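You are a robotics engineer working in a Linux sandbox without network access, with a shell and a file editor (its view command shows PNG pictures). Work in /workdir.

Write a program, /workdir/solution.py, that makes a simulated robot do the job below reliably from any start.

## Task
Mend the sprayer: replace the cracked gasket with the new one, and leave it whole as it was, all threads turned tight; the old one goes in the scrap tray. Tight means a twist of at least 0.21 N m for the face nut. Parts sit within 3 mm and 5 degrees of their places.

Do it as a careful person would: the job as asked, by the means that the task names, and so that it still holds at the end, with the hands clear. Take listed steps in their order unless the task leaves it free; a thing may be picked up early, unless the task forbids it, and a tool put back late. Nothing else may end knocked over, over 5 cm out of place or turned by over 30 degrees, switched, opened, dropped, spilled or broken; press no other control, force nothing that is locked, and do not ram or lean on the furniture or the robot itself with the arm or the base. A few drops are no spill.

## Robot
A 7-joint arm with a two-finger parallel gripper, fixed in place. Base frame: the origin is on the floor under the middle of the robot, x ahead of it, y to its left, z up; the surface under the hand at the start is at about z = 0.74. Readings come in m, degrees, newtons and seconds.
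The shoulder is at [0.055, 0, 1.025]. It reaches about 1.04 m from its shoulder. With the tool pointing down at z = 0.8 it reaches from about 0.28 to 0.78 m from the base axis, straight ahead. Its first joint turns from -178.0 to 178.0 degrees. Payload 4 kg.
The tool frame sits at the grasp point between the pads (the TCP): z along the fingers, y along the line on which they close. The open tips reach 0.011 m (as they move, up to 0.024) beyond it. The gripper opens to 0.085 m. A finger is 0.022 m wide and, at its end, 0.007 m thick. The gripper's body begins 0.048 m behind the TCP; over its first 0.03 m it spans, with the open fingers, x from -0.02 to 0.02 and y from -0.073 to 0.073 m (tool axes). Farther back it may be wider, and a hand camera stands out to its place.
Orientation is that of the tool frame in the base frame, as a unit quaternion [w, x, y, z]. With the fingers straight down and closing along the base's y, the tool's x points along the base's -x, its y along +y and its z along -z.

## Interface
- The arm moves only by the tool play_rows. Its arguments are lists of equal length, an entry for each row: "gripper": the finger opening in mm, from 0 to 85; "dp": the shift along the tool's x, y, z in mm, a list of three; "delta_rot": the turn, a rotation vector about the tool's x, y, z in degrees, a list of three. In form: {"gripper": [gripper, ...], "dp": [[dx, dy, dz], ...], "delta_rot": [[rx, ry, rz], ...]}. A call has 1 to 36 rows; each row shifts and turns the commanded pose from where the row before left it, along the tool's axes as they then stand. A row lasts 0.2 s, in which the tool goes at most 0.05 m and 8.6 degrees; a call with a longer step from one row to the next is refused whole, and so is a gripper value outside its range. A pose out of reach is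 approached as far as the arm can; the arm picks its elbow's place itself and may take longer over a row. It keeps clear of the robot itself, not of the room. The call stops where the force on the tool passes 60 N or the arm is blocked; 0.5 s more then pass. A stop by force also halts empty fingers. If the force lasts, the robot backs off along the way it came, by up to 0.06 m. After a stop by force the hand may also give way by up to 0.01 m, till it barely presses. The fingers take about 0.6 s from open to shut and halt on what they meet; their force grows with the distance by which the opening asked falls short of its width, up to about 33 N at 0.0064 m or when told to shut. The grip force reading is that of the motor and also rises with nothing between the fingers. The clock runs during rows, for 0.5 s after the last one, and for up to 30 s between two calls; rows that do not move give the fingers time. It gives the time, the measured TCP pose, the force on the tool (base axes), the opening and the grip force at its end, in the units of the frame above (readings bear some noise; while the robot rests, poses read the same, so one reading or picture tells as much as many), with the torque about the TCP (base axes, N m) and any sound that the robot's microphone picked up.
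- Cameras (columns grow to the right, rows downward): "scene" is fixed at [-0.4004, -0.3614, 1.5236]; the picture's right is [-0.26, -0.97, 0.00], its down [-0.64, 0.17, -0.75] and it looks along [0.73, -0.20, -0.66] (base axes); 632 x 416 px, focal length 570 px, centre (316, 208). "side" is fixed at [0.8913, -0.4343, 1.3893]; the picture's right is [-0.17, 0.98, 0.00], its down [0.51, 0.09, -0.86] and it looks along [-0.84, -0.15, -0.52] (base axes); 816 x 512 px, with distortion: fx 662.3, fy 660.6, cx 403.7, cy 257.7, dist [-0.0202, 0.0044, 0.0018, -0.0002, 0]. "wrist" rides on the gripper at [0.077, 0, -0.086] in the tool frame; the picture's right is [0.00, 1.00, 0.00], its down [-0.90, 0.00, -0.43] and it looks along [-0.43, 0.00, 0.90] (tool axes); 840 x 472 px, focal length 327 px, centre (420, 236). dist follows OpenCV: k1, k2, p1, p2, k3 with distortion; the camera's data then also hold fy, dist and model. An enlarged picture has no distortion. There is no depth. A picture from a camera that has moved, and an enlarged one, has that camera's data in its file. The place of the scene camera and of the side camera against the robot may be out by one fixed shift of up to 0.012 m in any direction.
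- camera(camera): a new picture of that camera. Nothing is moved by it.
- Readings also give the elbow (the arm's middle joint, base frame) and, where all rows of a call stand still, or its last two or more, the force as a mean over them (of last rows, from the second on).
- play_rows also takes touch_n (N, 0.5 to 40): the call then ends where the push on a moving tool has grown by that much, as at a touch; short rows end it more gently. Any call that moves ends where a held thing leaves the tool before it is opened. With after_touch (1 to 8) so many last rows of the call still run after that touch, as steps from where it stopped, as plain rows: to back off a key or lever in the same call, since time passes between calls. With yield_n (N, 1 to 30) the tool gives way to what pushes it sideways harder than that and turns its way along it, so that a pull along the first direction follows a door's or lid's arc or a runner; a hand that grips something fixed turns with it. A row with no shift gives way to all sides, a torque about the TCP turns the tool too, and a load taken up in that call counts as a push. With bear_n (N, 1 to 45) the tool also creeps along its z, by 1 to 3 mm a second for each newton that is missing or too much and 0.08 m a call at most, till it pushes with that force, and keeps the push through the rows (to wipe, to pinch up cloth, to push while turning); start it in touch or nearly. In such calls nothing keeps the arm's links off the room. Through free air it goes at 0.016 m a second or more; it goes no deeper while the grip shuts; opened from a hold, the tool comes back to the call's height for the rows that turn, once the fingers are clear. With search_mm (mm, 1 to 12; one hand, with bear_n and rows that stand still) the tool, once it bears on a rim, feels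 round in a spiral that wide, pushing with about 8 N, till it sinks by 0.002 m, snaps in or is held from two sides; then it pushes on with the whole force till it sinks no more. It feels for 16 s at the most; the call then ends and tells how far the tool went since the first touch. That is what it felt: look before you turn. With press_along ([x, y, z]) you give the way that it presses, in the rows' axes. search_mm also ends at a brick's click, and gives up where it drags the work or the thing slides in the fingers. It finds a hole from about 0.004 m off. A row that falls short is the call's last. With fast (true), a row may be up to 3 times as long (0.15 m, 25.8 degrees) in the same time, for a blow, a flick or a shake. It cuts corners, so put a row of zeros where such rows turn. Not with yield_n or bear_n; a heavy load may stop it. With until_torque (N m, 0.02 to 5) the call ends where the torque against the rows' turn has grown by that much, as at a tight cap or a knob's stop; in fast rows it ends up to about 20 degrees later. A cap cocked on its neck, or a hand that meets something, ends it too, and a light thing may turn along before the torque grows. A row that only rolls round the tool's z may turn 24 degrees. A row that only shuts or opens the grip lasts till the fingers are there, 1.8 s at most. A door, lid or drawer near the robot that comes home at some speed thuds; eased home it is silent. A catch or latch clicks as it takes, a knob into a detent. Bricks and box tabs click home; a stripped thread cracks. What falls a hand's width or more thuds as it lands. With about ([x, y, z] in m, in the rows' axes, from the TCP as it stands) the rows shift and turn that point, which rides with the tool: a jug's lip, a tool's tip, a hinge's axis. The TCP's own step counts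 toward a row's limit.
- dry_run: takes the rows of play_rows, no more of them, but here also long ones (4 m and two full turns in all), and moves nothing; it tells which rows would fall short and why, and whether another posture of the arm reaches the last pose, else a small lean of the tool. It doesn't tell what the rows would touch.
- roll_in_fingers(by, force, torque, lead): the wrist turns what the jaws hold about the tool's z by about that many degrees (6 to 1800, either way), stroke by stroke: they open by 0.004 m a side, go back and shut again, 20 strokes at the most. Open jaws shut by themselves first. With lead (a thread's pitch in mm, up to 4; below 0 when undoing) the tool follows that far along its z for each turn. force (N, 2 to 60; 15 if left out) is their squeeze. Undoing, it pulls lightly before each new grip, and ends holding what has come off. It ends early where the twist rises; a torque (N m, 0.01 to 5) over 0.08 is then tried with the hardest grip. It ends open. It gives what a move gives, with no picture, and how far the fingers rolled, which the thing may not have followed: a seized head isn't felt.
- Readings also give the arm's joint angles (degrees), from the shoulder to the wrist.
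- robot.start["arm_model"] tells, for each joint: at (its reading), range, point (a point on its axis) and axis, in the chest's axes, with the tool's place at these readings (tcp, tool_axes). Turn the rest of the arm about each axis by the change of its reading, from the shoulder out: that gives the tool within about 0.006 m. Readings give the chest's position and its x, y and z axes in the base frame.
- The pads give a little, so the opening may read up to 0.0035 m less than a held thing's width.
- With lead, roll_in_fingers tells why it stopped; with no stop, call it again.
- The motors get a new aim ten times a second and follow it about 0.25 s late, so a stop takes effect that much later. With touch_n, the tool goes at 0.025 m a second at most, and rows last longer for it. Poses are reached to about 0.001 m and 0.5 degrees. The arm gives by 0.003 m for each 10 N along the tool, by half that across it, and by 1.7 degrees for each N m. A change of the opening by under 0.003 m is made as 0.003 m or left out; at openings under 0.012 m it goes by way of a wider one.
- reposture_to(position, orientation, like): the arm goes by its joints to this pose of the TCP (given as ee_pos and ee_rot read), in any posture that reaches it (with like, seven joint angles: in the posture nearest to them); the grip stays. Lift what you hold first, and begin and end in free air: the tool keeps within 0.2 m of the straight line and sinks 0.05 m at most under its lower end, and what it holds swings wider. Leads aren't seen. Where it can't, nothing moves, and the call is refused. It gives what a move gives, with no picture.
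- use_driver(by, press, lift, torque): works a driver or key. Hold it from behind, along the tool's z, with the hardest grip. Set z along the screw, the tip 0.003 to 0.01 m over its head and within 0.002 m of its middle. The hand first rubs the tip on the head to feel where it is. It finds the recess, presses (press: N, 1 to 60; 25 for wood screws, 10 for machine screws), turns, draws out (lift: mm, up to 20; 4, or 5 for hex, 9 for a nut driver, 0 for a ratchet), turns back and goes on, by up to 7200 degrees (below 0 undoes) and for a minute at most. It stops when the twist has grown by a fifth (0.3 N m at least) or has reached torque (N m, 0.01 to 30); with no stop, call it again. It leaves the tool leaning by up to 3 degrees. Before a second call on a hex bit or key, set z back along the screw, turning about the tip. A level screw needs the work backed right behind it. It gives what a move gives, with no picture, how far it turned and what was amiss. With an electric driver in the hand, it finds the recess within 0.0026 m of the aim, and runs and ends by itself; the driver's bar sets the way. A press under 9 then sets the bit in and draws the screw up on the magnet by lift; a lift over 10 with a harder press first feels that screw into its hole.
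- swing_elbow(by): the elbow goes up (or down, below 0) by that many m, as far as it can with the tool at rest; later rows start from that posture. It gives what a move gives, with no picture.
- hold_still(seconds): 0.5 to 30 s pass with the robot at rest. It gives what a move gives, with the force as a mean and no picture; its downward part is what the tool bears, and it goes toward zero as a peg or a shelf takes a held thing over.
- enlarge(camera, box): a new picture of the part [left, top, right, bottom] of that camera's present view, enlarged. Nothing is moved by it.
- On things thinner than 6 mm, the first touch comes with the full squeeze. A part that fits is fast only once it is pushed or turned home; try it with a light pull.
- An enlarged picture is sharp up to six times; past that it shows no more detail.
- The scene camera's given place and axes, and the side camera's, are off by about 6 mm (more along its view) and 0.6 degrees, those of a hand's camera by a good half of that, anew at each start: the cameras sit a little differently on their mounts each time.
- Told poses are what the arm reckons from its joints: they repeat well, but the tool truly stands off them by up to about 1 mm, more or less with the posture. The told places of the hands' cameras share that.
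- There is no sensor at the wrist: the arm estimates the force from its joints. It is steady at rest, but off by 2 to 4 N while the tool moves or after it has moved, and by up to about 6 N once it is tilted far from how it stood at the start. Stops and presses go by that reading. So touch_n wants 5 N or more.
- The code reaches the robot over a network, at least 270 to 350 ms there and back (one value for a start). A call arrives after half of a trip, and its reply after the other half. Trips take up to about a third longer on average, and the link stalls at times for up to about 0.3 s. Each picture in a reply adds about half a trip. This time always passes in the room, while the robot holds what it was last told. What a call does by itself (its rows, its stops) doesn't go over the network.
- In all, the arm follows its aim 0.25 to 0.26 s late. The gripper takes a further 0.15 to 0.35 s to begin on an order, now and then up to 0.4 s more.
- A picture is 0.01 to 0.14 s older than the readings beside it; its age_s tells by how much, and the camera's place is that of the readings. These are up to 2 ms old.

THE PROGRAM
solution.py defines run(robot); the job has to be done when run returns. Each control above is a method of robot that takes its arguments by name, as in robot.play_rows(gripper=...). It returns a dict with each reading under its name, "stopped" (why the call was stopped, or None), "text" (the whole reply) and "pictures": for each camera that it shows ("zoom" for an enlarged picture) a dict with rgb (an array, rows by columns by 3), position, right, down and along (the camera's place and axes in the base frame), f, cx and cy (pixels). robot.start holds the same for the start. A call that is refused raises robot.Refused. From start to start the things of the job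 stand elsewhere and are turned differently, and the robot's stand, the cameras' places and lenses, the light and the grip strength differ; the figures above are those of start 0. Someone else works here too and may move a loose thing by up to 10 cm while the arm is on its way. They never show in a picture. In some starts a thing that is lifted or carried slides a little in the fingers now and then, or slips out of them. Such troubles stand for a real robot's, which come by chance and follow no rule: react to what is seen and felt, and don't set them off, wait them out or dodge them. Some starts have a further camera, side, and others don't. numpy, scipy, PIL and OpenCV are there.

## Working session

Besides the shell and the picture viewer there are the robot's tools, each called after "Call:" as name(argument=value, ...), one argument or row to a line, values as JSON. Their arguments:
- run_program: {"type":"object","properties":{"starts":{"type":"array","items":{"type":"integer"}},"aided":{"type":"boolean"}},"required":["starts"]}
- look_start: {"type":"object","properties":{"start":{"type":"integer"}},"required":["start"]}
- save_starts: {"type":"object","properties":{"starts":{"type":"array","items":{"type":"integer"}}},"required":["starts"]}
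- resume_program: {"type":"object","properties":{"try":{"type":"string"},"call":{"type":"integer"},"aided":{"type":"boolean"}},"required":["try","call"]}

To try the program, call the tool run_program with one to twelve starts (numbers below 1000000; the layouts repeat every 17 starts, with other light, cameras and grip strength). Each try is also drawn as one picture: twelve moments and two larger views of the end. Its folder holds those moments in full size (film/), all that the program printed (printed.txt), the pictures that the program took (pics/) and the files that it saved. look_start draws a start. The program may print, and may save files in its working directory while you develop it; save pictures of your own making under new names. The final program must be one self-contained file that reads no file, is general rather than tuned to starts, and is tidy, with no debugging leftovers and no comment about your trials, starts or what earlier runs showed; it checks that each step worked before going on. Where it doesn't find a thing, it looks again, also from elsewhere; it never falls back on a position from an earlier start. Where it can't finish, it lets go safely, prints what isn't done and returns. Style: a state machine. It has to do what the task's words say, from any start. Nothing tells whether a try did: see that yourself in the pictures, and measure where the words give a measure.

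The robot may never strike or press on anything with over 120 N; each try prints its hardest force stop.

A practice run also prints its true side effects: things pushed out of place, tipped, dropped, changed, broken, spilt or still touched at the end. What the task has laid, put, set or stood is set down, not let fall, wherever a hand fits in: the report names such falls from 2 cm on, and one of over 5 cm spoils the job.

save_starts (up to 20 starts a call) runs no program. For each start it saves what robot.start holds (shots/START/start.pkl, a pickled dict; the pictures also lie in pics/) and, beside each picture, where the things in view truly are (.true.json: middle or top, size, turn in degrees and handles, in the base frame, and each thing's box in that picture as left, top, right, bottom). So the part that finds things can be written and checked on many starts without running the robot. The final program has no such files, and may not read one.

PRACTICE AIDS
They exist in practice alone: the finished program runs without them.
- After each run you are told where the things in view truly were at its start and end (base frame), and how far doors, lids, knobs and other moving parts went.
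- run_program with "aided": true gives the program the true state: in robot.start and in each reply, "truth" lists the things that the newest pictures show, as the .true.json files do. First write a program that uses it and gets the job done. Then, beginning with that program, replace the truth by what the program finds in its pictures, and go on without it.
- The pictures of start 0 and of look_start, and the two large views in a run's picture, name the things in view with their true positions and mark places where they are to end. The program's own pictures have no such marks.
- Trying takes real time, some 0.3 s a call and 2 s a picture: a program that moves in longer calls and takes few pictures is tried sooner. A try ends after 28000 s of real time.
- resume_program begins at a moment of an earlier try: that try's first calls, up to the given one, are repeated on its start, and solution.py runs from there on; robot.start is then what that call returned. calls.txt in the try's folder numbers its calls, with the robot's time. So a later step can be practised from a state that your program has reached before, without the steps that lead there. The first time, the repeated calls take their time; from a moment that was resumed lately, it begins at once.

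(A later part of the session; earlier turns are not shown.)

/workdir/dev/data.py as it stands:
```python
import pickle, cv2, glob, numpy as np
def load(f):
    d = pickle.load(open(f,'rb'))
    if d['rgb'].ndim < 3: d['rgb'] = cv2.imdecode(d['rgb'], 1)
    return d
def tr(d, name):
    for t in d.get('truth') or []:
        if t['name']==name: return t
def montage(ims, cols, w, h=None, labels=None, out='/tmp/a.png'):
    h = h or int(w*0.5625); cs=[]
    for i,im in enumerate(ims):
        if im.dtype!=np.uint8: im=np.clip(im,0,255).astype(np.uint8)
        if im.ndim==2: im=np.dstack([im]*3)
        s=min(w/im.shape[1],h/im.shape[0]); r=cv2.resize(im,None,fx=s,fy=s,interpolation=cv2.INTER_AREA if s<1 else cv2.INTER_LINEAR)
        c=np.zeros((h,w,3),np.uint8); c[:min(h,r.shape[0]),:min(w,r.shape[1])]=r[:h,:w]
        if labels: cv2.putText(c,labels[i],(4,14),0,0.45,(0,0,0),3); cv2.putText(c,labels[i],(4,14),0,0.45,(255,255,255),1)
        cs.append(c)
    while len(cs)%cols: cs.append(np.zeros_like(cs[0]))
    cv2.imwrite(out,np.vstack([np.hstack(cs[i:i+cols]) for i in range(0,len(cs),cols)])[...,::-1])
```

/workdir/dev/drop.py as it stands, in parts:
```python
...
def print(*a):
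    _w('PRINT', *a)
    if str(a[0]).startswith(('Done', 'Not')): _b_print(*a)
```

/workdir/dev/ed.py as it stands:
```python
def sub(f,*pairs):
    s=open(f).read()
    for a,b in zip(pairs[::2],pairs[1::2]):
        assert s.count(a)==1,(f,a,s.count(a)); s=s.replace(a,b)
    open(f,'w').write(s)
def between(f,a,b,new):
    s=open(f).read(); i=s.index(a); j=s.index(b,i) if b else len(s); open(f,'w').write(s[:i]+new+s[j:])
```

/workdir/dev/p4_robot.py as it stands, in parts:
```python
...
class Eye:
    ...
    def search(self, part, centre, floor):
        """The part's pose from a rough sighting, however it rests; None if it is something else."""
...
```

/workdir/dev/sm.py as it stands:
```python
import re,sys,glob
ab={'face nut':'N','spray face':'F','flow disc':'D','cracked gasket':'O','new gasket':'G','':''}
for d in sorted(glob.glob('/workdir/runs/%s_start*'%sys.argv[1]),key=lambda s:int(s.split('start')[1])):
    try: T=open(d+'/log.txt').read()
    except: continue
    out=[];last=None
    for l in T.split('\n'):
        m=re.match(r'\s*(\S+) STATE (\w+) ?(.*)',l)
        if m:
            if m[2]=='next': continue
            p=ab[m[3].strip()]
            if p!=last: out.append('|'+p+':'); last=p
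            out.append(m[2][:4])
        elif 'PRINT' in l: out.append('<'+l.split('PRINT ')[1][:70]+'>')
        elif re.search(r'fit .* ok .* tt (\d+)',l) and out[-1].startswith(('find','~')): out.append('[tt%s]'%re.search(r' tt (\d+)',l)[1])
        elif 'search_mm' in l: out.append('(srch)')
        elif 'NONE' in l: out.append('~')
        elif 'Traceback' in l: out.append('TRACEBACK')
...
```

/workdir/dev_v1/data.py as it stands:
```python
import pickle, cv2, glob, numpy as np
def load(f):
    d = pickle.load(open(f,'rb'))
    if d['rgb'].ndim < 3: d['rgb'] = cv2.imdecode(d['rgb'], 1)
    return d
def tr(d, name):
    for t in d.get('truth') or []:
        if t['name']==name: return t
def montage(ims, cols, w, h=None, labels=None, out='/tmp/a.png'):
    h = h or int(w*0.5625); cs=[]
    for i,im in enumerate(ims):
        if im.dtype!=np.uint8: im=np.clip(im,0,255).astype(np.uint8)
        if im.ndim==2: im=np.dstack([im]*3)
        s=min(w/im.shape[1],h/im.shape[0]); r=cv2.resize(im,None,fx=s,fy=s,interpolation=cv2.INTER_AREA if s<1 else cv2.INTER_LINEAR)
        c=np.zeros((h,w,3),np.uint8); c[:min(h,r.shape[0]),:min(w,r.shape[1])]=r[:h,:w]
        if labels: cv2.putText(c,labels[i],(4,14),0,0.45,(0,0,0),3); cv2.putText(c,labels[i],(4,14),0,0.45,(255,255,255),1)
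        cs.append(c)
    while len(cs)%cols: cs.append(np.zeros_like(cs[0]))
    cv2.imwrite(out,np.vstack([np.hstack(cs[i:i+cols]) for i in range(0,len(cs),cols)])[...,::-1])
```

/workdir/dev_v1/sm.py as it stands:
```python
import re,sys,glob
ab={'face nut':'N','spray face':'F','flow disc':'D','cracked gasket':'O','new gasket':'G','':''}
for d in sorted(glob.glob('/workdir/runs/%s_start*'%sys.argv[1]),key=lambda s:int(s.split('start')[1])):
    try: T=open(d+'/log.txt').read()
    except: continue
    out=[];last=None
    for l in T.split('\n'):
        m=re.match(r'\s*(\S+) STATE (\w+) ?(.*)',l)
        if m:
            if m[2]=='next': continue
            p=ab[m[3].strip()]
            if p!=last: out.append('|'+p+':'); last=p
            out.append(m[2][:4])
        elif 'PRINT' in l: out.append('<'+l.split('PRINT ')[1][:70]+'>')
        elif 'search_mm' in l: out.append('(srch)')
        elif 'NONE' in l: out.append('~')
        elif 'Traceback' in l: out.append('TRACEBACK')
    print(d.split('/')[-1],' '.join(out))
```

Call:
run_program(
  starts=[21,22,23,24,25,26,27,28],
  aided=true,
)

```text
start 21: the program ran to its end; ended at 1590 s after 1121 calls; force stops 14, the hardest at 83 N; side effects: sp gasket old was dropped, not set down; picture: runs/027_start21/film.png
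truly, at the start (base frame, m): new gasket middle [0.186, -0.565, 0.76], turned 160.0 degrees; flow disc middle [0.35, -0.615, 0.852], turned -180.0 degrees; spray face middle [0.35, -0.615, 0.864], turned -180.0 degrees; face nut middle [0.35, -0.615, 0.878], turned -180.0 degrees; cracked gasket middle [0.35, -0.615, 0.844], turned -180.0 degrees; scrap top [0.081, -0.702, 0.744], turned -178.0 degrees
truly, at the end (base frame, m): new gasket middle [0.186, -0.565, 0.76], turned 160.0 degrees; flow disc middle [0.289, -0.373, 0.764], turned -132.0 degrees; spray face middle [0.195, -0.421, 0.769], turned -163.0 degrees; face nut middle [0.452, -0.499, 0.747], turned -164.0 degrees; cracked gasket middle [0.704, -0.854, 0.766], turned 130.0 degrees; scrap top [0.082, -0.702, 0.744], turned -178.0 degrees
Not done: the cracked gasket is not in the scrap tray; the new gasket is not fitted; the flow disc is not fitted; the spray face is not fitted; the face nut is not fitted; the nut is not tightened.

start 22: the program ran to its end; ended at 715 s after 349 calls; force stops 0; side effects: none; picture: runs/027_start22/film.png
truly, at the start (base frame, m): new gasket middle [0.323, -0.481, 0.76], turned -115.0 degrees; flow disc middle [0.505, -0.506, 0.852], turned -135.0 degrees; spray face middle [0.505, -0.506, 0.864], turned -135.0 degrees; face nut middle [0.505, -0.506, 0.878], turned -135.0 degrees; cracked gasket middle [0.505, -0.506, 0.844], turned -135.0 degrees; scrap top [0.366, -0.69, 0.744], turned -109.0 degrees; gasket peg middle [0.323, -0.481, 0.753], turned -115.0 degrees
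truly, at the end (base frame, m): new gasket middle [0.323, -0.481, 0.76], turned -115.0 degrees; flow disc middle [0.506, -0.506, 0.852], turned -151.0 degrees; spray face middle [0.538, -0.545, 0.753], turned 168.0 degrees; face nut middle [0.433, -0.387, 0.747], turned 1.0 degrees; cracked gasket middle [0.506, -0.505, 0.844], turned -125.0 degrees; scrap top [0.366, -0.69, 0.744], turned -109.0 degrees; leaflet middle [0.598, -0.788, 0.873], turned -136.0 degrees; gasket peg middle [0.323, -0.481, 0.753], turned -115.0 degrees; scrap tray middle [0.366, -0.69, 0.752], turned -109.0 degrees
Not done: the cracked gasket is not in the scrap tray; the new gasket is not fitted; the flow disc is not fitted; the spray face is not fitted; the face nut is not fitted; the nut is not tightened.

start 23: the program ran to its end; ended at 898 s after 473 calls; force stops 0; side effects: none; picture: runs/027_start23/film.png
truly, at the start (base frame, m): new gasket middle [0.032, -0.564, 0.76], turned -163.0 degrees; spray face middle [0.3, -0.615, 0.864], turned -180.0 degrees; face nut middle [0.3, -0.615, 0.878], turned -180.0 degrees; cracked gasket middle [0.3, -0.615, 0.844], turned -180.0 degrees; scrap top [0.07, -0.695, 0.744], turned 180.0 degrees; gasket peg middle [0.032, -0.564, 0.753], turned -163.0 degrees
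truly, at the end (base frame, m): new gasket middle [0.032, -0.564, 0.76], turned -163.0 degrees; flow disc middle [0.343, -0.369, 0.764], turned -142.0 degrees; spray face middle [0.178, -0.398, 0.769], turned 16.0 degrees; face nut middle [0.409, -0.504, 0.747], turned -6.0 degrees; cracked gasket middle [0.162, -0.571, 0.744], turned 54.0 degrees; scrap top [0.061, -0.705, 0.744], turned 174.0 degrees; gasket peg middle [0.032, -0.564, 0.753], turned -163.0 degrees; scrap tray middle [0.061, -0.705, 0.752], turned 174.0 degrees; leaflet middle [0.323, -0.873, 0.873], turned 177.0 degrees
Not done: the cracked gasket is not in the scrap tray; the new gasket is not fitted; the flow disc is not fitted; the spray face is not fitted; the face nut is not fitted; the nut is not tightened.

start 24: the program ran to its end; ended at 1089 s after 601 calls; force stops 0; side effects: none; picture: runs/027_start24/film.png
truly, at the start (base frame, m): new gasket middle [0.13, -0.492, 0.76], turned 176.0 degrees; flow disc middle [0.2, -0.615, 0.852], turned -180.0 degrees; spray face middle [0.2, -0.615, 0.864], turned -180.0 degrees; face nut middle [0.2, -0.615, 0.878], turned -180.0 degrees; cracked gasket middle [0.2, -0.615, 0.844], turned -180.0 degrees; scrap top [-0.019, -0.642, 0.744], turned -173.0 degrees; gasket peg middle [0.13, -0.492, 0.753], turned 176.0 degrees
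truly, at the end (base frame, m): new gasket middle [0.13, -0.492, 0.76], turned 176.0 degrees; flow disc middle [0.352, -0.448, 0.744], turned -160.0 degrees; spray face middle [0.341, -0.559, 0.747], turned -167.0 degrees; face nut middle [0.262, -0.49, 0.747], turned -179.0 degrees; cracked gasket middle [0.464, -0.671, 0.744], turned -44.0 degrees; scrap top [-0.019, -0.642, 0.744], turned -173.0 degrees
Not done: the cracked gasket is not in the scrap tray; the new gasket is not fitted; the flow disc is not fitted; the spray face is not fitted; the face nut is not fitted; the nut is not tightened.

start 25: the program ran to its end; ended at 839 s after 383 calls; force stops 0; side effects: none; picture: runs/027_start25/film.png
truly, at the start (base frame, m): new gasket middle [0.121, -0.527, 0.76], turned -165.0 degrees; flow disc middle [0.3, -0.615, 0.852], turned -180.0 degrees; spray face middle [0.3, -0.615, 0.864], turned -180.0 degrees; face nut middle [0.3, -0.615, 0.878], turned -180.0 degrees; cracked gasket middle [0.3, -0.615, 0.844], turned -180.0 degrees; scrap top [0.034, -0.69, 0.744], turned 164.0 degrees; gasket peg middle [0.121, -0.527, 0.753], turned -165.0 degrees
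truly, at the end (base frame, m): new gasket middle [0.121, -0.527, 0.76], turned -165.0 degrees; flow disc middle [0.3, -0.615, 0.852], turned -180.0 degrees; spray face middle [0.3, -0.614, 0.864], turned -180.0 degrees; face nut middle [0.252, -0.59, 0.762], turned -179.0 degrees; cracked gasket middle [0.3, -0.615, 0.844], turned -180.0 degrees; scrap top [0.016, -0.69, 0.744], turned 152.0 degrees
Not done: the cracked gasket is not in the scrap tray; the new gasket is not fitted; the flow disc is not fitted; the spray face is not fitted; the face nut is not fitted; the nut is not tightened.

start 26: the program ran to its end; ended at 1180 s after 671 calls; force stops 0; side effects: none; picture: runs/027_start26/film.png
truly, at the start (base frame, m): new gasket middle [-0.005, -0.545, 0.76], turned 180.0 degrees; flow disc middle [0.2, -0.615, 0.852], turned -180.0 degrees; spray face middle [0.2, -0.615, 0.864], turned -180.0 degrees; face nut middle [0.2, -0.615, 0.878], turned -180.0 degrees; cracked gasket middle [0.2, -0.615, 0.844], turned -180.0 degrees; scrap top [0.01, -0.704, 0.744], turned -164.0 degrees; gasket peg middle [-0.005, -0.545, 0.753], turned 180.0 degrees
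truly, at the end (base frame, m): new gasket middle [-0.005, -0.545, 0.76], turned 180.0 degrees; flow disc middle [0.275, -0.474, 0.744], turned 104.0 degrees; spray face middle [0.194, -0.365, 0.768], turned -161.0 degrees; face nut middle [0.341, -0.555, 0.747], turned 44.0 degrees; cracked gasket middle [0.194, -0.48, 0.744], turned -179.0 degrees; scrap top [0.01, -0.704, 0.744], turned -164.0 degrees; gasket peg middle [-0.005, -0.545, 0.753], turned 180.0 degrees; scrap tray middle [0.01, -0.704, 0.752], turned -164.0 degrees
Not done: the cracked gasket is not in the scrap tray; the new gasket is not fitted; the flow disc is not fitted; the spray face is not fitted; the face nut is not fitted; the nut is not tightened.

start 27: the program ran to its end; ended at 678 s after 302 calls; force stops 0; side effects: none; picture: runs/027_start27/film.png
truly, at the start (base frame, m): new gasket middle [0.149, -0.503, 0.76], turned 141.0 degrees; flow disc middle [0.3, -0.615, 0.852], turned -180.0 degrees; spray face middle [0.3, -0.615, 0.864], turned -180.0 degrees; face nut middle [0.3, -0.615, 0.878], turned -180.0 degrees; cracked gasket middle [0.3, -0.615, 0.844], turned -180.0 degrees; scrap top [0.025, -0.691, 0.744], turned -152.0 degrees; gasket peg middle [0.149, -0.503, 0.753], turned 141.0 degrees
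truly, at the end (base frame, m): 
Not done: the cracked gasket is not in the scrap tray; the new gasket is not fitted; the flow disc is not fitted; the spray face is not fitted; the face nut is not fitted; the nut is not tightened.

start 28: the program ran to its end; ended at 1384 s after 646 calls; force stops 0; side effects: none; picture: runs/027_start28/film.png
truly, at the start (base frame, m): new gasket middle [0.355, -0.547, 0.76], turned -103.0 degrees; flow disc middle [0.576, -0.435, 0.852], turned -135.0 degrees; spray face middle [0.576, -0.435, 0.864], turned -135.0 degrees; face nut middle [0.576, -0.435, 0.878], turned -135.0 degrees; cracked gasket middle [0.576, -0.435, 0.844], turned -135.0 degrees; scrap top [0.453, -0.669, 0.744], turned -132.0 degrees
truly, at the end (base frame, m): new gasket middle [0.45, -0.512, 0.744], turned 23.0 degrees; flow disc middle [0.443, -0.391, 0.744], turned -141.0 degrees; spray face middle [0.571, -0.256, 0.747], turned -122.0 degrees; face nut middle [0.659, -0.31, 0.747], turned 39.0 degrees; cracked gasket middle [0.456, -0.671, 0.748], turned -155.0 degrees; scrap top [0.453, -0.668, 0.744], turned -132.0 degrees; gasket peg middle [0.355, -0.547, 0.753], turned -103.0 degrees; scrap tray middle [0.453, -0.668, 0.752], turned -132.0 degrees; leaflet middle [0.758, -0.663, 0.873], turned -136.0 degrees
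Not done: the new gasket is not fitted; the flow disc is not fitted; the spray face is not fitted; the face nut is not fitted; the nut is not tightened.
```

```bash
cd /workdir/dev; python - <<'E'
from ed import *
sub('sm.py',"        elif 'search_mm'","        elif re.search(r'fit .* ok .* tt (\\d+)',l) and out[-1].startswith(('find','~')): out.append('[tt%s]'%re.search(r' tt (\\d+)',l)[1])\n        elif 'search_mm'","    print(d.split('/')[-1],' '.join(out))","    t=' '.join(out).replace('find [tt0] pick carr','fpc').replace('<CARRY: dropped> reco ','').replace('|: surv cali ','')\n    print(d.split('/')[-1],re.sub(r'(~ ){3,}',lambda m:'~x%d '%(len(m[0])//2),t))")
E
python sm.py 027
```

```text
027_start21 |N: find [tt0] unsc carr <DROP stem 19> find ~x11 [tt0] pick <marks 0.00 tt 0> carr park |F: fpc <DROP stem 49> find ~x5 [tt180] pick <marks 0.04 tt 180> carr park park park |D: find <FIND: the arm fell short of its aim> reco <RECOVER: the arm fell short of its aim> reco find <FIND: the arm fell short of its aim> reco find <FIND: the arm fell short of its aim> reco find <FIND: the arm fell short of its aim> reco find <FIND: the arm fell short of its aim> reco find <FIND: the arm fell short of its aim> reco find <FIND: the arm fell short of its aim> reco find <FIND: the arm fell short of its aim> reco find <FIND: the arm fell short of its aim> reco fpc <DROP tray> find ~ ~ [tt180] pick <marks 0.00 tt 180> carr park |O: find <FIND: the arm fell short of its aim> reco find <FIND: the arm fell short of its aim> reco find <FIND: the arm fell short of its aim> reco find <FIND: the arm fell short of its aim> reco find <FIND: the arm fell short of its aim> reco find <FIND: the arm fell short of its aim> reco find <FIND: the arm fell short of its aim> reco find <FIND: the arm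 fell short of its aim> reco fpc <DROP stem 22> find ~x4 [tt90] pick ~ <PICK: the cracked gasket is no longer there> reco find ~x9 [tt90] pick <PICK: the arm fell short of its aim> reco find <FIND: the arm fell short of its aim> reco find <FIND: the arm was stopped: stopped in row 2: the arm was blocked (hand> reco find <FIND: the arm was stopped: stopped in row 2: the arm was blocked (hand> reco find <FIND: the arm was stopped: stopped in row 2: the arm was blocked (hand> reco find <FIND: the arm was stopped: stopped in row 2: the arm was blocked (hand> reco find <FIND: the arm was stopped: stopped in row 2: the arm was blocked (hand> reco find <FIND: the arm was stopped: stopped in row 2: the arm was blocked (hand> reco find <FIND: the arm was stopped: stopped in row 2: the arm was blocked (hand> reco find <FIND: the arm was stopped: stopped in row 2: the arm was blocked (hand> reco find <FIND: the arm was stopped: stopped in row 2: the arm was blocked (hand> reco find <FIND: the arm was stopped: stopped in row 2: the arm was blocked (hand> reco find <FIND: the arm was stopped: stopped in row 2: the arm was blocked (hand> reco find <FIND: the arm was stopped: stopped in row 2: the arm was blocked (hand> reco find <FIND: the arm was stopped: stopped in row 2: the arm was blocked (hand> reco find <FIND: the arm was stopped: stopped in row 2: the force on the tool pas> reco find <FIND: the arm was stopped: stopped in row 2: the force on the tool pas> reco find <FIND: the arm was stopped: stopped in row 2: the force on the tool pas> reco find <FIND: the arm was stopped: stopped in row 2: the arm was blocked (hand> reco find <FIND: the arm was stopped: stopped in row 2: the force on the tool pas> reco find <FIND: the arm was stopped: stopped in row 2: the force on the tool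 pas> reco find <FIND: the arm was stopped: stopped in row 2: the force on the tool pas> reco find <FIND: the arm was stopped: stopped in row 2: the force on the tool pas> reco find <FIND: the arm was stopped: stopped in row 2: the force on the tool pas> reco find <FIND: the arm was stopped: stopped in row 2: the force on the tool pas> reco find <FIND: the arm was stopped: stopped in row 2: the force on the tool pas> reco find <FIND: the arm was stopped: stopped in row 2: the force on the tool pas> reco find <FIND: the arm was stopped: stopped in row 2: the force on the tool pas> reco find <FIND: the arm was stopped: stopped in row 2: the force on the tool pas> reco find <FIND: the arm was stopped: stopped in row 2: the force on the tool pas> reco <Not done: the cracked gasket is not in the scrap tray; the new gasket >
027_start22 |N: find [tt0] unsc find [tt0] unsc find [tt0] unsc carr park |F: fpc <DROP stem 27> find ~ ~ [tt12] pick <marks 0.48 tt 12> <PICK: the fingers met something on their way to the spray face> reco find [tt12] pick <marks 0.45 tt 12> <PICK: the arm fell short of its aim> reco <RECOVER: the arm fell short of its aim> reco find [tt12] pick <marks 0.46 tt 12> <PICK: the arm fell short of its aim> reco <RECOVER: the arm fell short of its aim> reco find [tt12] pick <marks 0.46 tt 12> <PICK: the fingers met something on their way to the spray face> reco find [tt12] pick <PICK: the arm fell short of its aim> reco <RECOVER: the arm fell short of its aim> reco find [tt12] pick <PICK: the arm fell short of its aim> reco <RECOVER: the arm fell short of its aim> reco find [tt12] pick <PICK: the arm fell short of its aim> reco <RECOVER: the arm fell short of its aim> reco find [tt12] pick <marks 0.42 tt 12> <PICK: the fingers met something on their way to the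 spray face> reco find [tt12] pick <marks 0.44 tt 12> <PICK: the arm fell short of its aim> reco <RECOVER: the arm fell short of its aim> reco find [tt12] pick <marks 0.47 tt 12> <PICK: the arm fell short of its aim> reco <RECOVER: the arm fell short of its aim> reco find [tt12] pick <marks 0.47 tt 12> <PICK: the fingers met something on their way to the spray face> reco find [tt12] pick <marks 0.56 tt 12> <PICK: the arm fell short of its aim> reco <RECOVER: the arm fell short of its aim> reco find [tt12] pick <PICK: the arm fell short of its aim> reco <RECOVER: the arm fell short of its aim> reco find [tt12] pick <PICK: the arm was stopped: stopped in row 3: the arm was blocked (hand> reco find [tt12] pick <PICK: the arm fell short of its aim> reco <RECOVER: the arm fell short of its aim> reco find [tt12] pick <marks 0.47 tt 12> <PICK: the fingers met something on their way to the spray face> reco find [tt12] pick <marks 0.48 tt 12> <PICK: the fingers met something on their way to the spray face> reco find [tt12] pick <marks 0.45 tt 12> <PICK: the arm fell short of its aim> reco <RECOVER: the arm fell short of its aim> reco find [tt12] pick <marks 0.43 tt 12> <PICK: the arm fell short of its aim> reco <RECOVER: the arm fell short of its aim> reco find [tt12] pick <marks 0.39 tt 12> <PICK: the arm fell short of its aim> reco <RECOVER: the arm fell short of its aim> reco find [tt12] pick <marks 0.44 tt 12> <PICK: the fingers met something on their way to the spray face> reco find [tt12] pick <marks 0.44 tt 12> <PICK: the arm fell short of its aim> reco <RECOVER: the arm fell short of its aim> reco find [tt12] pick <marks 0.44 tt 12> <PICK: the arm fell short of its aim> reco <RECOVER: the arm fell short of its aim> reco find [tt12] pick <marks 0.44 tt 12> <PICK: the arm fell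 short of its aim> reco find [tt12] pick <marks 0.44 tt 12> <PICK: the fingers met something on their way to the spray face> <Not done: the cracked gasket is not in the scrap tray; the new gasket >
027_start23 |N: find [tt0] unsc find [tt0] unsc carr <DROP stem 25> find ~x11 [tt0] pick <marks 0.00 tt 0> carr park |F: fpc <DROP stem 18> find ~ ~ [tt1] pick <marks 0.03 tt 1> carr park |D: find <FIND: the arm fell short of its aim> reco find <FIND: the arm fell short of its aim> reco fpc <DROP tray> find ~ ~ [tt180] pick <marks 0.00 tt 180> carr park |O: find <FIND: the arm fell short of its aim> reco <RECOVER: the arm fell short of its aim> reco <RECOVER: the arm fell short of its aim> reco <RECOVER: the arm fell short of its aim> reco <RECOVER: the arm fell short of its aim> reco <RECOVER: the arm fell short of its aim> reco <RECOVER: the arm fell short of its aim> reco <RECOVER: the arm fell short of its aim> reco <RECOVER: the arm fell short of its aim> reco <RECOVER: the arm fell short of its aim> reco <RECOVER: the arm fell short of its aim> reco <RECOVER: the arm fell short of its aim> reco <RECOVER: the arm fell short of its aim> reco find <FIND: the arm fell short of its aim> reco find <FIND: the arm fell short of its aim> reco find <FIND: the arm fell short of its aim> reco find <FIND: the arm fell short of its aim> reco find <FIND: the arm fell short of its aim> reco find <FIND: the arm fell short of its aim> reco find <FIND: the arm fell short of its aim> reco fpc <DROP stem 21> find ~ ~ [tt0] pick <PICK: the fingers did not close on the cracked gasket> reco find [tt0] pick <PICK: the fingers did not close on the cracked gasket> reco find [tt0] pick <PICK: the fingers did not close on the cracked gasket> reco find [tt0] pick <PICK: the fingers did not close on the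 cracked gasket> reco find [tt0] pick <PICK: the fingers did not close on the cracked gasket> reco find [tt0] pick <PICK: the fingers did not close on the cracked gasket> reco find [tt0] pick <PICK: the fingers did not close on the cracked gasket> reco find [tt0] pick <PICK: the fingers did not close on the cracked gasket> reco find [tt0] pick <PICK: the fingers did not close on the cracked gasket> reco find [tt0] pick <PICK: the fingers did not close on the cracked gasket> reco find [tt0] pick <PICK: the fingers did not close on the cracked gasket> reco find [tt0] pick <PICK: the fingers did not close on the cracked gasket> reco find [tt0] pick <PICK: the fingers did not close on the cracked gasket> reco find [tt0] pick <PICK: the fingers did not close on the cracked gasket> reco find [tt0] pick <PICK: the fingers did not close on the cracked gasket> reco find [tt0] pick <PICK: the fingers did not close on the cracked gasket> reco find [tt0] pick <PICK: the fingers did not close on the cracked gasket> reco find [tt0] pick <PICK: the fingers did not close on the cracked gasket> reco find [tt0] pick <PICK: the fingers did not close on the cracked gasket> reco find [tt0] pick <PICK: the fingers did not close on the cracked gasket> <Not done: the cracked gasket is not in the scrap tray; the new gasket >
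027_start24 |N: find [tt0] unsc carr park |F: fpc park |D: fpc park |O: fpc <DROP stem 19> find ~x44 [tt180] pick <PICK: the fingers did not close on the cracked gasket> reco find [tt180] pick <PICK: the fingers did not close on the cracked gasket> reco find [tt180] pick <PICK: the fingers did not close on the cracked gasket> reco find [tt180] pick <PICK: the fingers did not close on the cracked gasket> reco find ~ [tt180] pick <PICK: the fingers did not close on the cracked gasket> reco find [tt180] pick <PICK: the fingers did not close on the cracked gasket> reco find [tt180] pick <PICK: the fingers did not close on the cracked gasket> reco find [tt180] pick <PICK: the fingers did not close on the cracked gasket> reco find [tt180] pick <PICK: the fingers did not close on the cracked gasket> reco find [tt180] pick <PICK: the fingers did not close on the cracked gasket> reco find ~ [tt180] pick <PICK: the fingers did not close on the cracked gasket> reco find [tt180] pick <PICK: the fingers did not close on the cracked gasket> reco find [tt180] pick <PICK: the fingers did not close on the cracked gasket> reco find [tt180] pick <PICK: the fingers did not close on the cracked gasket> reco find [tt180] pick <PICK: the fingers did not close on the cracked gasket> reco find [tt180] pick <PICK: the fingers did not close on the cracked gasket> reco find [tt180] pick <PICK: the fingers did not close on the cracked gasket> reco find ~x4 [tt180] pick <PICK: the fingers did not close on the cracked gasket> reco find [tt180] pick <PICK: the fingers did not close on the cracked gasket> reco find [tt180] pick <PICK: the fingers did not close on the cracked gasket> reco find [tt180] pick <PICK: the fingers did not close on the cracked gasket> reco find [tt180] pick <PICK: the fingers did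 not close on the cracked gasket> reco find [tt180] pick <PICK: the fingers did not close on the cracked gasket> reco find [tt180] pick <PICK: the fingers did not close on the cracked gasket> reco find [tt180] pick <PICK: the fingers did not close on the cracked gasket> reco find [tt180] pick <PICK: the fingers did not close on the cracked gasket> reco find [tt180] pick <PICK: the fingers did not close on the cracked gasket> reco find [tt180] pick <PICK: the fingers did not close on the cracked gasket> reco find [tt180] pick <PICK: the fingers did not close on the cracked gasket> reco find [tt180] pick <PICK: the fingers did not close on the cracked gasket> reco find [tt180] pick <PICK: the fingers did not close on the cracked gasket> reco find [tt180] pick <PICK: the fingers did not close on the cracked gasket> reco find [tt180] pick <PICK: the fingers did not close on the cracked gasket> reco find [tt180] pick <PICK: the fingers did not close on the cracked gasket> reco find [tt180] pick <PICK: the fingers did not close on the cracked gasket> reco find [tt180] pick <PICK: the fingers did not close on the cracked gasket> reco find [tt180] pick <PICK: the fingers did not close on the cracked gasket> reco find [tt180] pick <PICK: the fingers did not close on the cracked gasket> reco find [tt180] pick <PICK: the fingers did not close on the cracked gasket> reco <Not done: the cracked gasket is not in the scrap tray; the new gasket >
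027_start25 |N: find [tt0] unsc carr <DROP stem 43> find ~x10 [tt90] pick <PICK: the arm fell short of its aim> reco <RECOVER: the arm was stopped: stopped in row 3: the held thing left th> reco find ~x18 [tt90] pick <PICK: the fingers met something on their way to the face nut> reco find ~x18 [tt90] pick <PICK: the fingers did not close on the face nut> reco find ~x15 [tt90] pick <PICK: the fingers did not close on the face nut> reco find ~x6 [tt90] pick <PICK: the arm fell short of its aim> reco find <FIND: the arm fell short of its aim> reco find <FIND: the arm fell short of its aim> reco find <FIND: the arm fell short of its aim> reco find <FIND: the arm fell short of its aim> reco find <FIND: the arm fell short of its aim> reco find <FIND: the arm fell short of its aim> reco find <FIND: the arm fell short of its aim> reco find <FIND: the arm fell short of its aim> reco find <FIND: the arm fell short of its aim> reco find <FIND: the arm fell short of its aim> reco find <FIND: the arm fell short of its aim> reco find <FIND: the arm fell short of its aim> reco find <FIND: the arm fell short of its aim> reco find <FIND: the arm fell short of its aim> reco find <FIND: the arm fell short of its aim> reco find <FIND: the arm fell short of its aim> reco find <FIND: the arm fell short of its aim> reco find <FIND: the arm fell short of its aim> reco find <FIND: the arm fell short of its aim> reco find <FIND: the arm fell short of its aim> reco find <FIND: the arm fell short of its aim> reco find <FIND: the arm fell short of its aim> reco find <FIND: the arm fell short of its aim> reco find <FIND: the arm fell short of its aim> reco find <FIND: the arm fell short of its aim> reco find <FIND: the arm fell short of its aim> reco find <FIND: the arm fell short of its aim> reco find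 <FIND: the arm fell short of its aim> reco find <FIND: the arm fell short of its aim> reco find <FIND: the arm fell short of its aim> reco find <FIND: the arm fell short of its aim> reco find <FIND: the arm fell short of its aim> reco find <FIND: the arm fell short of its aim> reco find <FIND: the arm fell short of its aim> <Not done: the cracked gasket is not in the scrap tray; the new gasket >
027_start26 |N: find [tt0] unsc find [tt0] unsc carr <DROP stem 44> find ~ ~ [tt0] pick <marks 0.00 tt 0> carr park |F: fpc <DROP stem 45> find ~x11 [tt170] pick <marks 0.14 tt 170> carr park |D: fpc <DROP stem 22> find ~ [tt0] pick <marks 0.31 tt 0> carr park |O: fpc <DROP stem 13> find ~ ~ [tt0] pick <PICK: the fingers did not close on the cracked gasket> reco fpc ~ [tt0] park find [tt0] pick <PICK: the fingers did not close on the cracked gasket> reco find [tt0] pick <PICK: the fingers did not close on the cracked gasket> reco fpc ~ ~ park ~ ~ [tt0] find [tt0] pick <PICK: the fingers did not close on the cracked gasket> reco find [tt0] pick <PICK: the fingers did not close on the cracked gasket> reco find [tt0] pick <PICK: the fingers did not close on the cracked gasket> reco find [tt0] pick <PICK: the fingers did not close on the cracked gasket> reco find [tt0] pick <PICK: the fingers did not close on the cracked gasket> reco find [tt0] pick <PICK: the fingers did not close on the cracked gasket> reco find [tt0] pick <PICK: the fingers did not close on the cracked gasket> reco find [tt0] pick <PICK: the fingers did not close on the cracked gasket> reco find [tt0] pick <PICK: the fingers did not close on the cracked gasket> reco find [tt0] pick <PICK: the fingers did not close on the cracked gasket> reco find [tt0] pick <PICK: the fingers did not close on the cracked gasket>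 reco find [tt0] pick <PICK: the fingers did not close on the cracked gasket> reco find [tt0] pick <PICK: the fingers did not close on the cracked gasket> reco find [tt0] pick <PICK: the fingers did not close on the cracked gasket> reco find [tt0] pick <PICK: the fingers did not close on the cracked gasket> reco find [tt0] pick <PICK: the fingers did not close on the cracked gasket> reco find [tt0] pick <PICK: the fingers did not close on the cracked gasket> reco find [tt0] pick <PICK: the fingers did not close on the cracked gasket> reco find [tt0] pick <PICK: the fingers did not close on the cracked gasket> reco find [tt0] pick <PICK: the fingers did not close on the cracked gasket> reco find [tt0] pick <PICK: the fingers did not close on the cracked gasket> reco find [tt0] pick <PICK: the fingers did not close on the cracked gasket> reco find [tt0] pick <PICK: the fingers did not close on the cracked gasket> reco find [tt0] pick <PICK: the fingers did not close on the cracked gasket> reco find [tt0] pick <PICK: the fingers did not close on the cracked gasket> reco find [tt0] pick <PICK: the fingers did not close on the cracked gasket> reco find [tt0] pick <PICK: the fingers did not close on the cracked gasket> reco find [tt0] pick <PICK: the fingers did not close on the cracked gasket> reco find [tt0] pick <PICK: the fingers did not close on the cracked gasket> reco find [tt0] pick <PICK: the fingers did not close on the cracked gasket> reco find [tt0] pick <PICK: the fingers did not close on the cracked gasket> reco find [tt0] pick <PICK: the fingers did not close on the cracked gasket> reco find [tt0] pick <PICK: the fingers did not close on the cracked gasket> reco find [tt0] pick <PICK: the fingers did not close on the cracked gasket> reco <Not done: the cracked gasket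 is not in the scrap tray; the new gasket >
027_start27 |N: find [tt0] unsc carr park |F: fpc <DROP stem 46> find ~ ~ [tt3] pick <marks 0.03 tt 3> <PICK: the arm fell short of its aim> reco <RECOVER: the arm fell short of its aim> reco find [tt3] pick <PICK: the arm fell short of its aim> reco <RECOVER: the arm fell short of its aim> reco find [tt3] pick <PICK: the arm fell short of its aim> reco <RECOVER: the arm fell short of its aim> reco find [tt3] pick <PICK: the arm fell short of its aim> reco <RECOVER: the arm fell short of its aim> reco find [tt3] pick <PICK: the arm fell short of its aim> reco <RECOVER: the arm fell short of its aim> reco find [tt3] pick <PICK: the arm fell short of its aim> reco <RECOVER: the arm fell short of its aim> reco find [tt3] pick <PICK: the arm fell short of its aim> reco <RECOVER: the arm fell short of its aim> reco find [tt3] pick <PICK: the arm fell short of its aim> reco <RECOVER: the arm fell short of its aim> reco find [tt3] pick <PICK: the arm fell short of its aim> reco <RECOVER: the arm fell short of its aim> reco find [tt3] pick <PICK: the arm fell short of its aim> reco <RECOVER: the arm fell short of its aim> reco find [tt3] pick <PICK: the arm fell short of its aim> reco <RECOVER: the arm fell short of its aim> reco find [tt3] pick <PICK: the arm fell short of its aim> reco <RECOVER: the arm fell short of its aim> reco find [tt3] pick <PICK: the arm fell short of its aim> reco <RECOVER: the arm fell short of its aim> reco find [tt3] pick <PICK: the arm fell short of its aim> reco <RECOVER: the arm fell short of its aim> reco find [tt3] pick <PICK: the arm fell short of its aim> reco <RECOVER: the arm fell short of its aim> reco find [tt3] pick <PICK: the arm fell short of its aim> reco <RECOVER: the arm fell short of its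 aim> reco find [tt3] pick <PICK: the arm fell short of its aim> reco <RECOVER: the arm fell short of its aim> reco find [tt3] pick <PICK: the arm fell short of its aim> reco <RECOVER: the arm fell short of its aim> reco find [tt3] pick <PICK: the arm fell short of its aim> reco <RECOVER: the arm fell short of its aim> reco find [tt3] pick <PICK: the arm fell short of its aim> reco <RECOVER: the arm fell short of its aim> <Not done: the cracked gasket is not in the scrap tray; the new gasket >
027_start28 |N: find [tt0] unsc find [tt0] unsc find [tt0] unsc find [tt0] unsc carr <DROP stem 16> find ~x11 [tt0] pick <marks 0.00 tt 0> carr park |F: fpc park |D: fpc park |O: fpc scra |G: fpc <DROP stem 9> find ~ [tt1] pick <PICK: the fingers did not close on the new gasket> reco find [tt180] pick <PICK: the fingers did not close on the new gasket> reco find [tt180] pick <PICK: the fingers did not close on the new gasket> reco find [tt180] pick <PICK: the fingers did not close on the new gasket> reco find [tt180] pick <PICK: the fingers did not close on the new gasket> reco find [tt180] pick <PICK: the fingers did not close on the new gasket> reco find [tt180] pick <PICK: the fingers did not close on the new gasket> reco find [tt180] pick <PICK: the fingers did not close on the new gasket> reco find [tt180] pick ~ <PICK: the new gasket is no longer there> reco find ~ [tt180] pick <PICK: the fingers did not close on the new gasket> reco find [tt180] pick <PICK: the fingers did not close on the new gasket> reco find [tt180] pick <PICK: the fingers did not close on the new gasket> reco find [tt180] pick <PICK: the fingers did not close on the new gasket> reco find [tt180] pick <PICK: the fingers did not close on the new gasket> reco find [tt180] pick <PICK: the fingers did not close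 on the new gasket> reco find [tt180] pick <PICK: the fingers did not close on the new gasket> reco find [tt180] pick <PICK: the fingers did not close on the new gasket> reco find [tt180] pick <PICK: the fingers did not close on the new gasket> reco find [tt180] pick <PICK: the fingers did not close on the new gasket> reco find [tt180] pick <PICK: the fingers did not close on the new gasket> reco find [tt180] pick <PICK: the fingers did not close on the new gasket> reco find [tt180] pick <PICK: the fingers did not close on the new gasket> reco find [tt180] pick <PICK: the fingers did not close on the new gasket> reco find [tt180] pick <PICK: the fingers did not close on the new gasket> reco find [tt180] pick <PICK: the fingers did not close on the new gasket> reco find [tt180] pick <PICK: the fingers did not close on the new gasket> reco find [tt180] pick <PICK: the fingers did not close on the new gasket> reco find [tt180] pick <PICK: the fingers did not close on the new gasket> reco find [tt180] pick <PICK: the fingers did not close on the new gasket> reco find [tt180] pick <PICK: the fingers did not close on the new gasket> reco find [tt180] pick <PICK: the fingers did not close on the new gasket> reco find [tt180] pick <PICK: the fingers did not close on the new gasket> reco find [tt180] pick <PICK: the fingers did not close on the new gasket> reco find [tt180] pick <PICK: the fingers did not close on the new gasket> reco find [tt180] pick <PICK: the fingers did not close on the new gasket> reco find [tt180] pick <PICK: the fingers did not close on the new gasket> reco find [tt180] pick <PICK: the fingers did not close on the new gasket> reco find [tt180] pick <PICK: the fingers did not close on the new gasket> reco find [tt180] pick <PICK: the fingers did not close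 on the new gasket> reco <Not done: the new gasket is not fitted; the flow disc is not fitted; t>
```

```bash
cd /workdir/dev; python - <<'E'
from ed import *
between('sm.py',"    t=' '.join(out)","",'''    t=' '.join(out).replace('find [tt0] pick carr','fpc').replace('<CARRY: dropped> reco ','').replace('|: surv cali ','').replace(' reco ',' ').replace('[tt0] ','')
    t=re.sub(r'(~ ){3,}',lambda m:'~x%d '%(len(m[0])//2),t)
    for a,b in (('the arm fell short of its aim','short'),('the fingers did not close on the','noclose'),('the fingers met something on their way to the','met'),('the arm was stopped: stopped in row','STOP'),('slipped out of the fingers','SLIP'),('is no longer there','gone'),('TIGHTEN: the nut bears ',''),('Done: the sprayer is mended.','DONE'),(' cracked gasket',''),(' new gasket',''),(' spray face',''),(' flow disc',''),(' face nut',''),('fpc park','fpcp'),('fpc fit find','fpcf'),('find unsc ','U ')): t=t.replace(a,b)
    t=re.sub(r'((?:\\S+ ){1,9}?)\\1{2,}',lambda m:'%d*(%s) '%(len(m[0])//len(m[1]),m[1].strip()),t)
    print(d.split('_start')[-1],t if len(t)<900 else t[:700]+' ... '+t[-150:])
''')
E
cat > lg.sh <<'E'
#!/bin/bash
# lg.sh run pattern before after [nth]
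sed "s/np.float64//; s/ F \[[^]]*\]//; s/ Mz [^ ]*//" /workdir/runs/$1/log.txt | grep -v "reached \[" | awk -v p="$2" -v b=$3 -v a=$4 -v n=${5:-1} '{L[NR]=$0} $0~p{c++; if(c==n)h=NR} END{for(i=h-b;i<=h+a;i++) if(i in L) print substr(L[i],9,'${W:-175}')}' | sed 's/^ *//'
E
chmod +x lg.sh; ./lg.sh 027_start23 "did not close" 9 0; echo; ./lg.sh 027_start26 "did not close" 8 0;  echo; ./lg.sh 027_start28 "did not close" 6 0 2; echo; W=260 ./lg.sh 027_start23 "fell short" 14 0
```

```text
#239 play 4  [162.4, -564.2, 925.6] j7 5.9 gap 68.4 0.1 
#240 play 3  [161.0, -564.3, 810.8] j7 6.9 gap 68.4 0.0 
#241 enlarge [335, 163, 492, 320]
fit cracked gasket ok e0.99 c1.00 t0.3 [162.1, -565.6, 743.4] err [0.1, -0.6, -0.6] tt 0   0.1s
#242 play 1  [161.1, -565.7, 791.7] j7 7.1 gap 68.4 0.1 
#243 play 8 {'touch_n': 8} [162.3, -564.8, 760.3] j7 7.8 gap 67.9 0.1 
#244 enlarge [295, 210, 535, 451]
#245 play 1  [161.4, -565.3, 761.2] j7 8.1 gap 68.4 0.1 
#246 play 3  [161.6, -565.8, 762.2] j7 8.0 gap 45.6 35.1 
PRINT PICK: the fingers did not close on the cracked gasket

#189 play 3  [142.2, -722.0, 811.4] j7 -5.4 gap 68.4 0.1 
#190 enlarge [344, 174, 499, 330]
fit cracked gasket ok e1.00 c1.00 t0.1 [141.8, -723.5, 743.2] err [-1.2, -0.5, -0.8] tt 0   0.1s
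#191 play 1  [142.2, -720.7, 793.0] j7 -4.9 gap 68.4 0.0 
#192 play 8 {'touch_n': 8} [142.1, -721.4, 761.0] j7 -4.7 gap 68.4 0.0 
#193 enlarge [301, 210, 543, 452]
#194 play 1  [142.1, -721.1, 761.4] j7 -4.7 gap 68.4 0.1 
#195 play 3  [142.4, -721.1, 762.5] j7 -4.7 gap 45.2 31.1 
PRINT PICK: the fingers did not close on the cracked gasket

#196 enlarge [342, 153, 509, 320]
fit new gasket ok e1.00 c1.00 t0.1 [503.0, -533.5, 742.7] err [-1.0, -1.5, -1.3] tt 180   0.1s
#197 play 1  [504.1, -532.9, 791.4] j7 -58.8 gap 68.1 0.0 
#198 play 8 {'touch_n': 8} [502.9, -533.1, 760.3] j7 -59.6 gap 68.1 0.0 
#199 enlarge [294, 200, 561, 467]
#200 play 3  [503.6, -532.8, 761.5] j7 -59.6 gap 44.8 42.4 
PRINT PICK: the fingers did not close on the new gasket

#110 camera 
#111 play 2  [174.3, -398.4, 965.1] j7 8.2 gap 56.9 36.8 
#112 play 6  [179.3, -414.3, 964.2] j7 5.5 gap 56.9 36.4 
#113 play 6  [180.0, -414.5, 817.7] j7 5.7 gap 56.9 36.4 
#114 enlarge [314, 195, 518, 399]
fit spray face ok e1.00 c0.99 t90.1 [175.5, -399.1, 802.9] err [0.5, -0.1, -0.1] tt 90 tool [-1.8, 0.3, 21.8]  0.1s
#115 play 20 {'touch_n': 6} [180.0, -413.8, 782.5] j7 5.7 gap 56.9 36.8 stopped in row 20: TOUCH
#116 play 3  [180.0, -413.8, 782.5] j7 5.7 gap 71.6 0.1 
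#117 play 2  [179.9, -414.0, 832.7] j7 5.8 gap 71.6 0.0 
#118 enlarge [326, 99, 507, 280]
fit spray face ok e0.98 c1.00 t90.0 [178.3, -397.6, 768.3] err [0.3, 0.4, -0.7] tt 90   0.2s
STATE next spray face
STATE find flow disc
#119 play 4  [180.2, -414.1, 949.9] j7 -0.9 gap 85.2 0.0 out of reach, approached as far as the arm can: row 4 (row 4: joint 6 at its end (1 is at the shoulder); short by 0.015 m and 0.0 degrees)
PRINT FIND: the arm fell short of its aim
```

```bash
cd /workdir/dev; ./lg.sh 027_start26 "STATE carry cracked" 7 12 2; grep -A8 "STATE pick new" ../runs/022_start10/log.txt | tail -3 | cut -c1-150;  grep -A22 "STATE pick new" ../runs/022_start10/log.txt | grep -o "gap [0-9. ]*" | tr '\n' ';'
```

```text
#202 enlarge [345, 171, 500, 326]
fit cracked gasket ok e0.99 c0.99 t0.1 [142.0, -722.9, 743.2] err [-1.0, -0.9, -0.8] tt 0   0.1s
#203 play 1  [142.1, -721.6, 792.8] j7 4.9 gap 68.4 0.1 
#204 play 8 {'touch_n': 8} [142.6, -720.1, 761.7] j7 5.5 gap 68.4 0.0 
#205 enlarge [301, 210, 543, 452]
#206 play 3  [142.7, -720.1, 762.9] j7 5.4 gap 46.4 28.1 
#207 play 6 {'touch_n': 12} [142.5, -720.5, 787.3] j7 5.2 gap 46.4 28.8 
STATE carry cracked gasket
#208 enlarge [316, 192, 527, 403]
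fit cracked gasket NONE e0.55 c1.00 t4.5 [142.0, -719.7, 761.8] err [-1.0, 3.3, -6.2] tt 0 tool [-3.6, 0.1, 24.8]  0.4s
fit cracked gasket ok e0.63 c1.00 t12.7 [141.6, -715.9, 754.9] err [-1.4, 7.1, -13.1] tt 0 tool [-8.0, -0.1, 31.4]  1.0s
STATE park cracked gasket
#209 play 6  [141.7, -720.5, 923.4] j7 2.8 gap 46.4 27.7 
#210 play 10  [111.4, -479.2, 923.8] j7 8.6 gap 46.4 28.5 
#211 camera 
#212 play 3  [112.3, -477.0, 924.1] j7 9.7 gap 46.4 28.3 
#213 play 5  [113.5, -476.8, 810.8] j7 16.0 gap 46.4 27.7 
#214 enlarge [327, 201, 516, 391]
fit cracked gasket ok e0.69 c1.00 t0.4 [112.7, -479.2, 778.2] err [-1.3, 3.8, -13.8] tt 12 tool [-8.1, -0.1, 31.4]  0.3s
#215 play 20 {'touch_n': 6} [112.3, -477.2, 770.8] j7 17.2 gap 46.4 28.2 
  417.1    #124 play 8 {'touch_n': 8} [149.1, -501.6, 778.0] j7 11.5 F [0.6, 2.1, 0.5] Mz 0.18 gap 68.0 0.1 
  417.1    #125 enlarge [281, 199, 533, 451]
  418.5    #126 play 1  [149.9, -502.0, 777.8] j7 10.7 F [-1.0, 2.5, -0.8] Mz 0.02 gap 68.0 0.2 
gap 68.0 0.0 ;gap 68.0 0.1 ;gap 68.0 0.1 ;gap 68.0 0.2 ;gap 51.2 40.9 ;gap 51.2 40.6 ;gap 51.2 40.7 ;gap 51.2 41.2 ;gap 51.2 40.3 ;gap 51.2 40.8 ;
```

```bash
cd /workdir/dev; python - <<'E'
from data import *
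import glob
g=[f for f in sorted(glob.glob('../runs/022_start10/v1[23]*.pkl'))][2:4]
fs=['../runs/027_start26/v%03d.pkl'%n for n in (205,208,214)]+g+['../runs/022_start10/v105.pkl']
montage([load(f)['rgb'] for f in fs],3,420,260,[f[8:] for f in fs])
E
```

```text
(no output)
```

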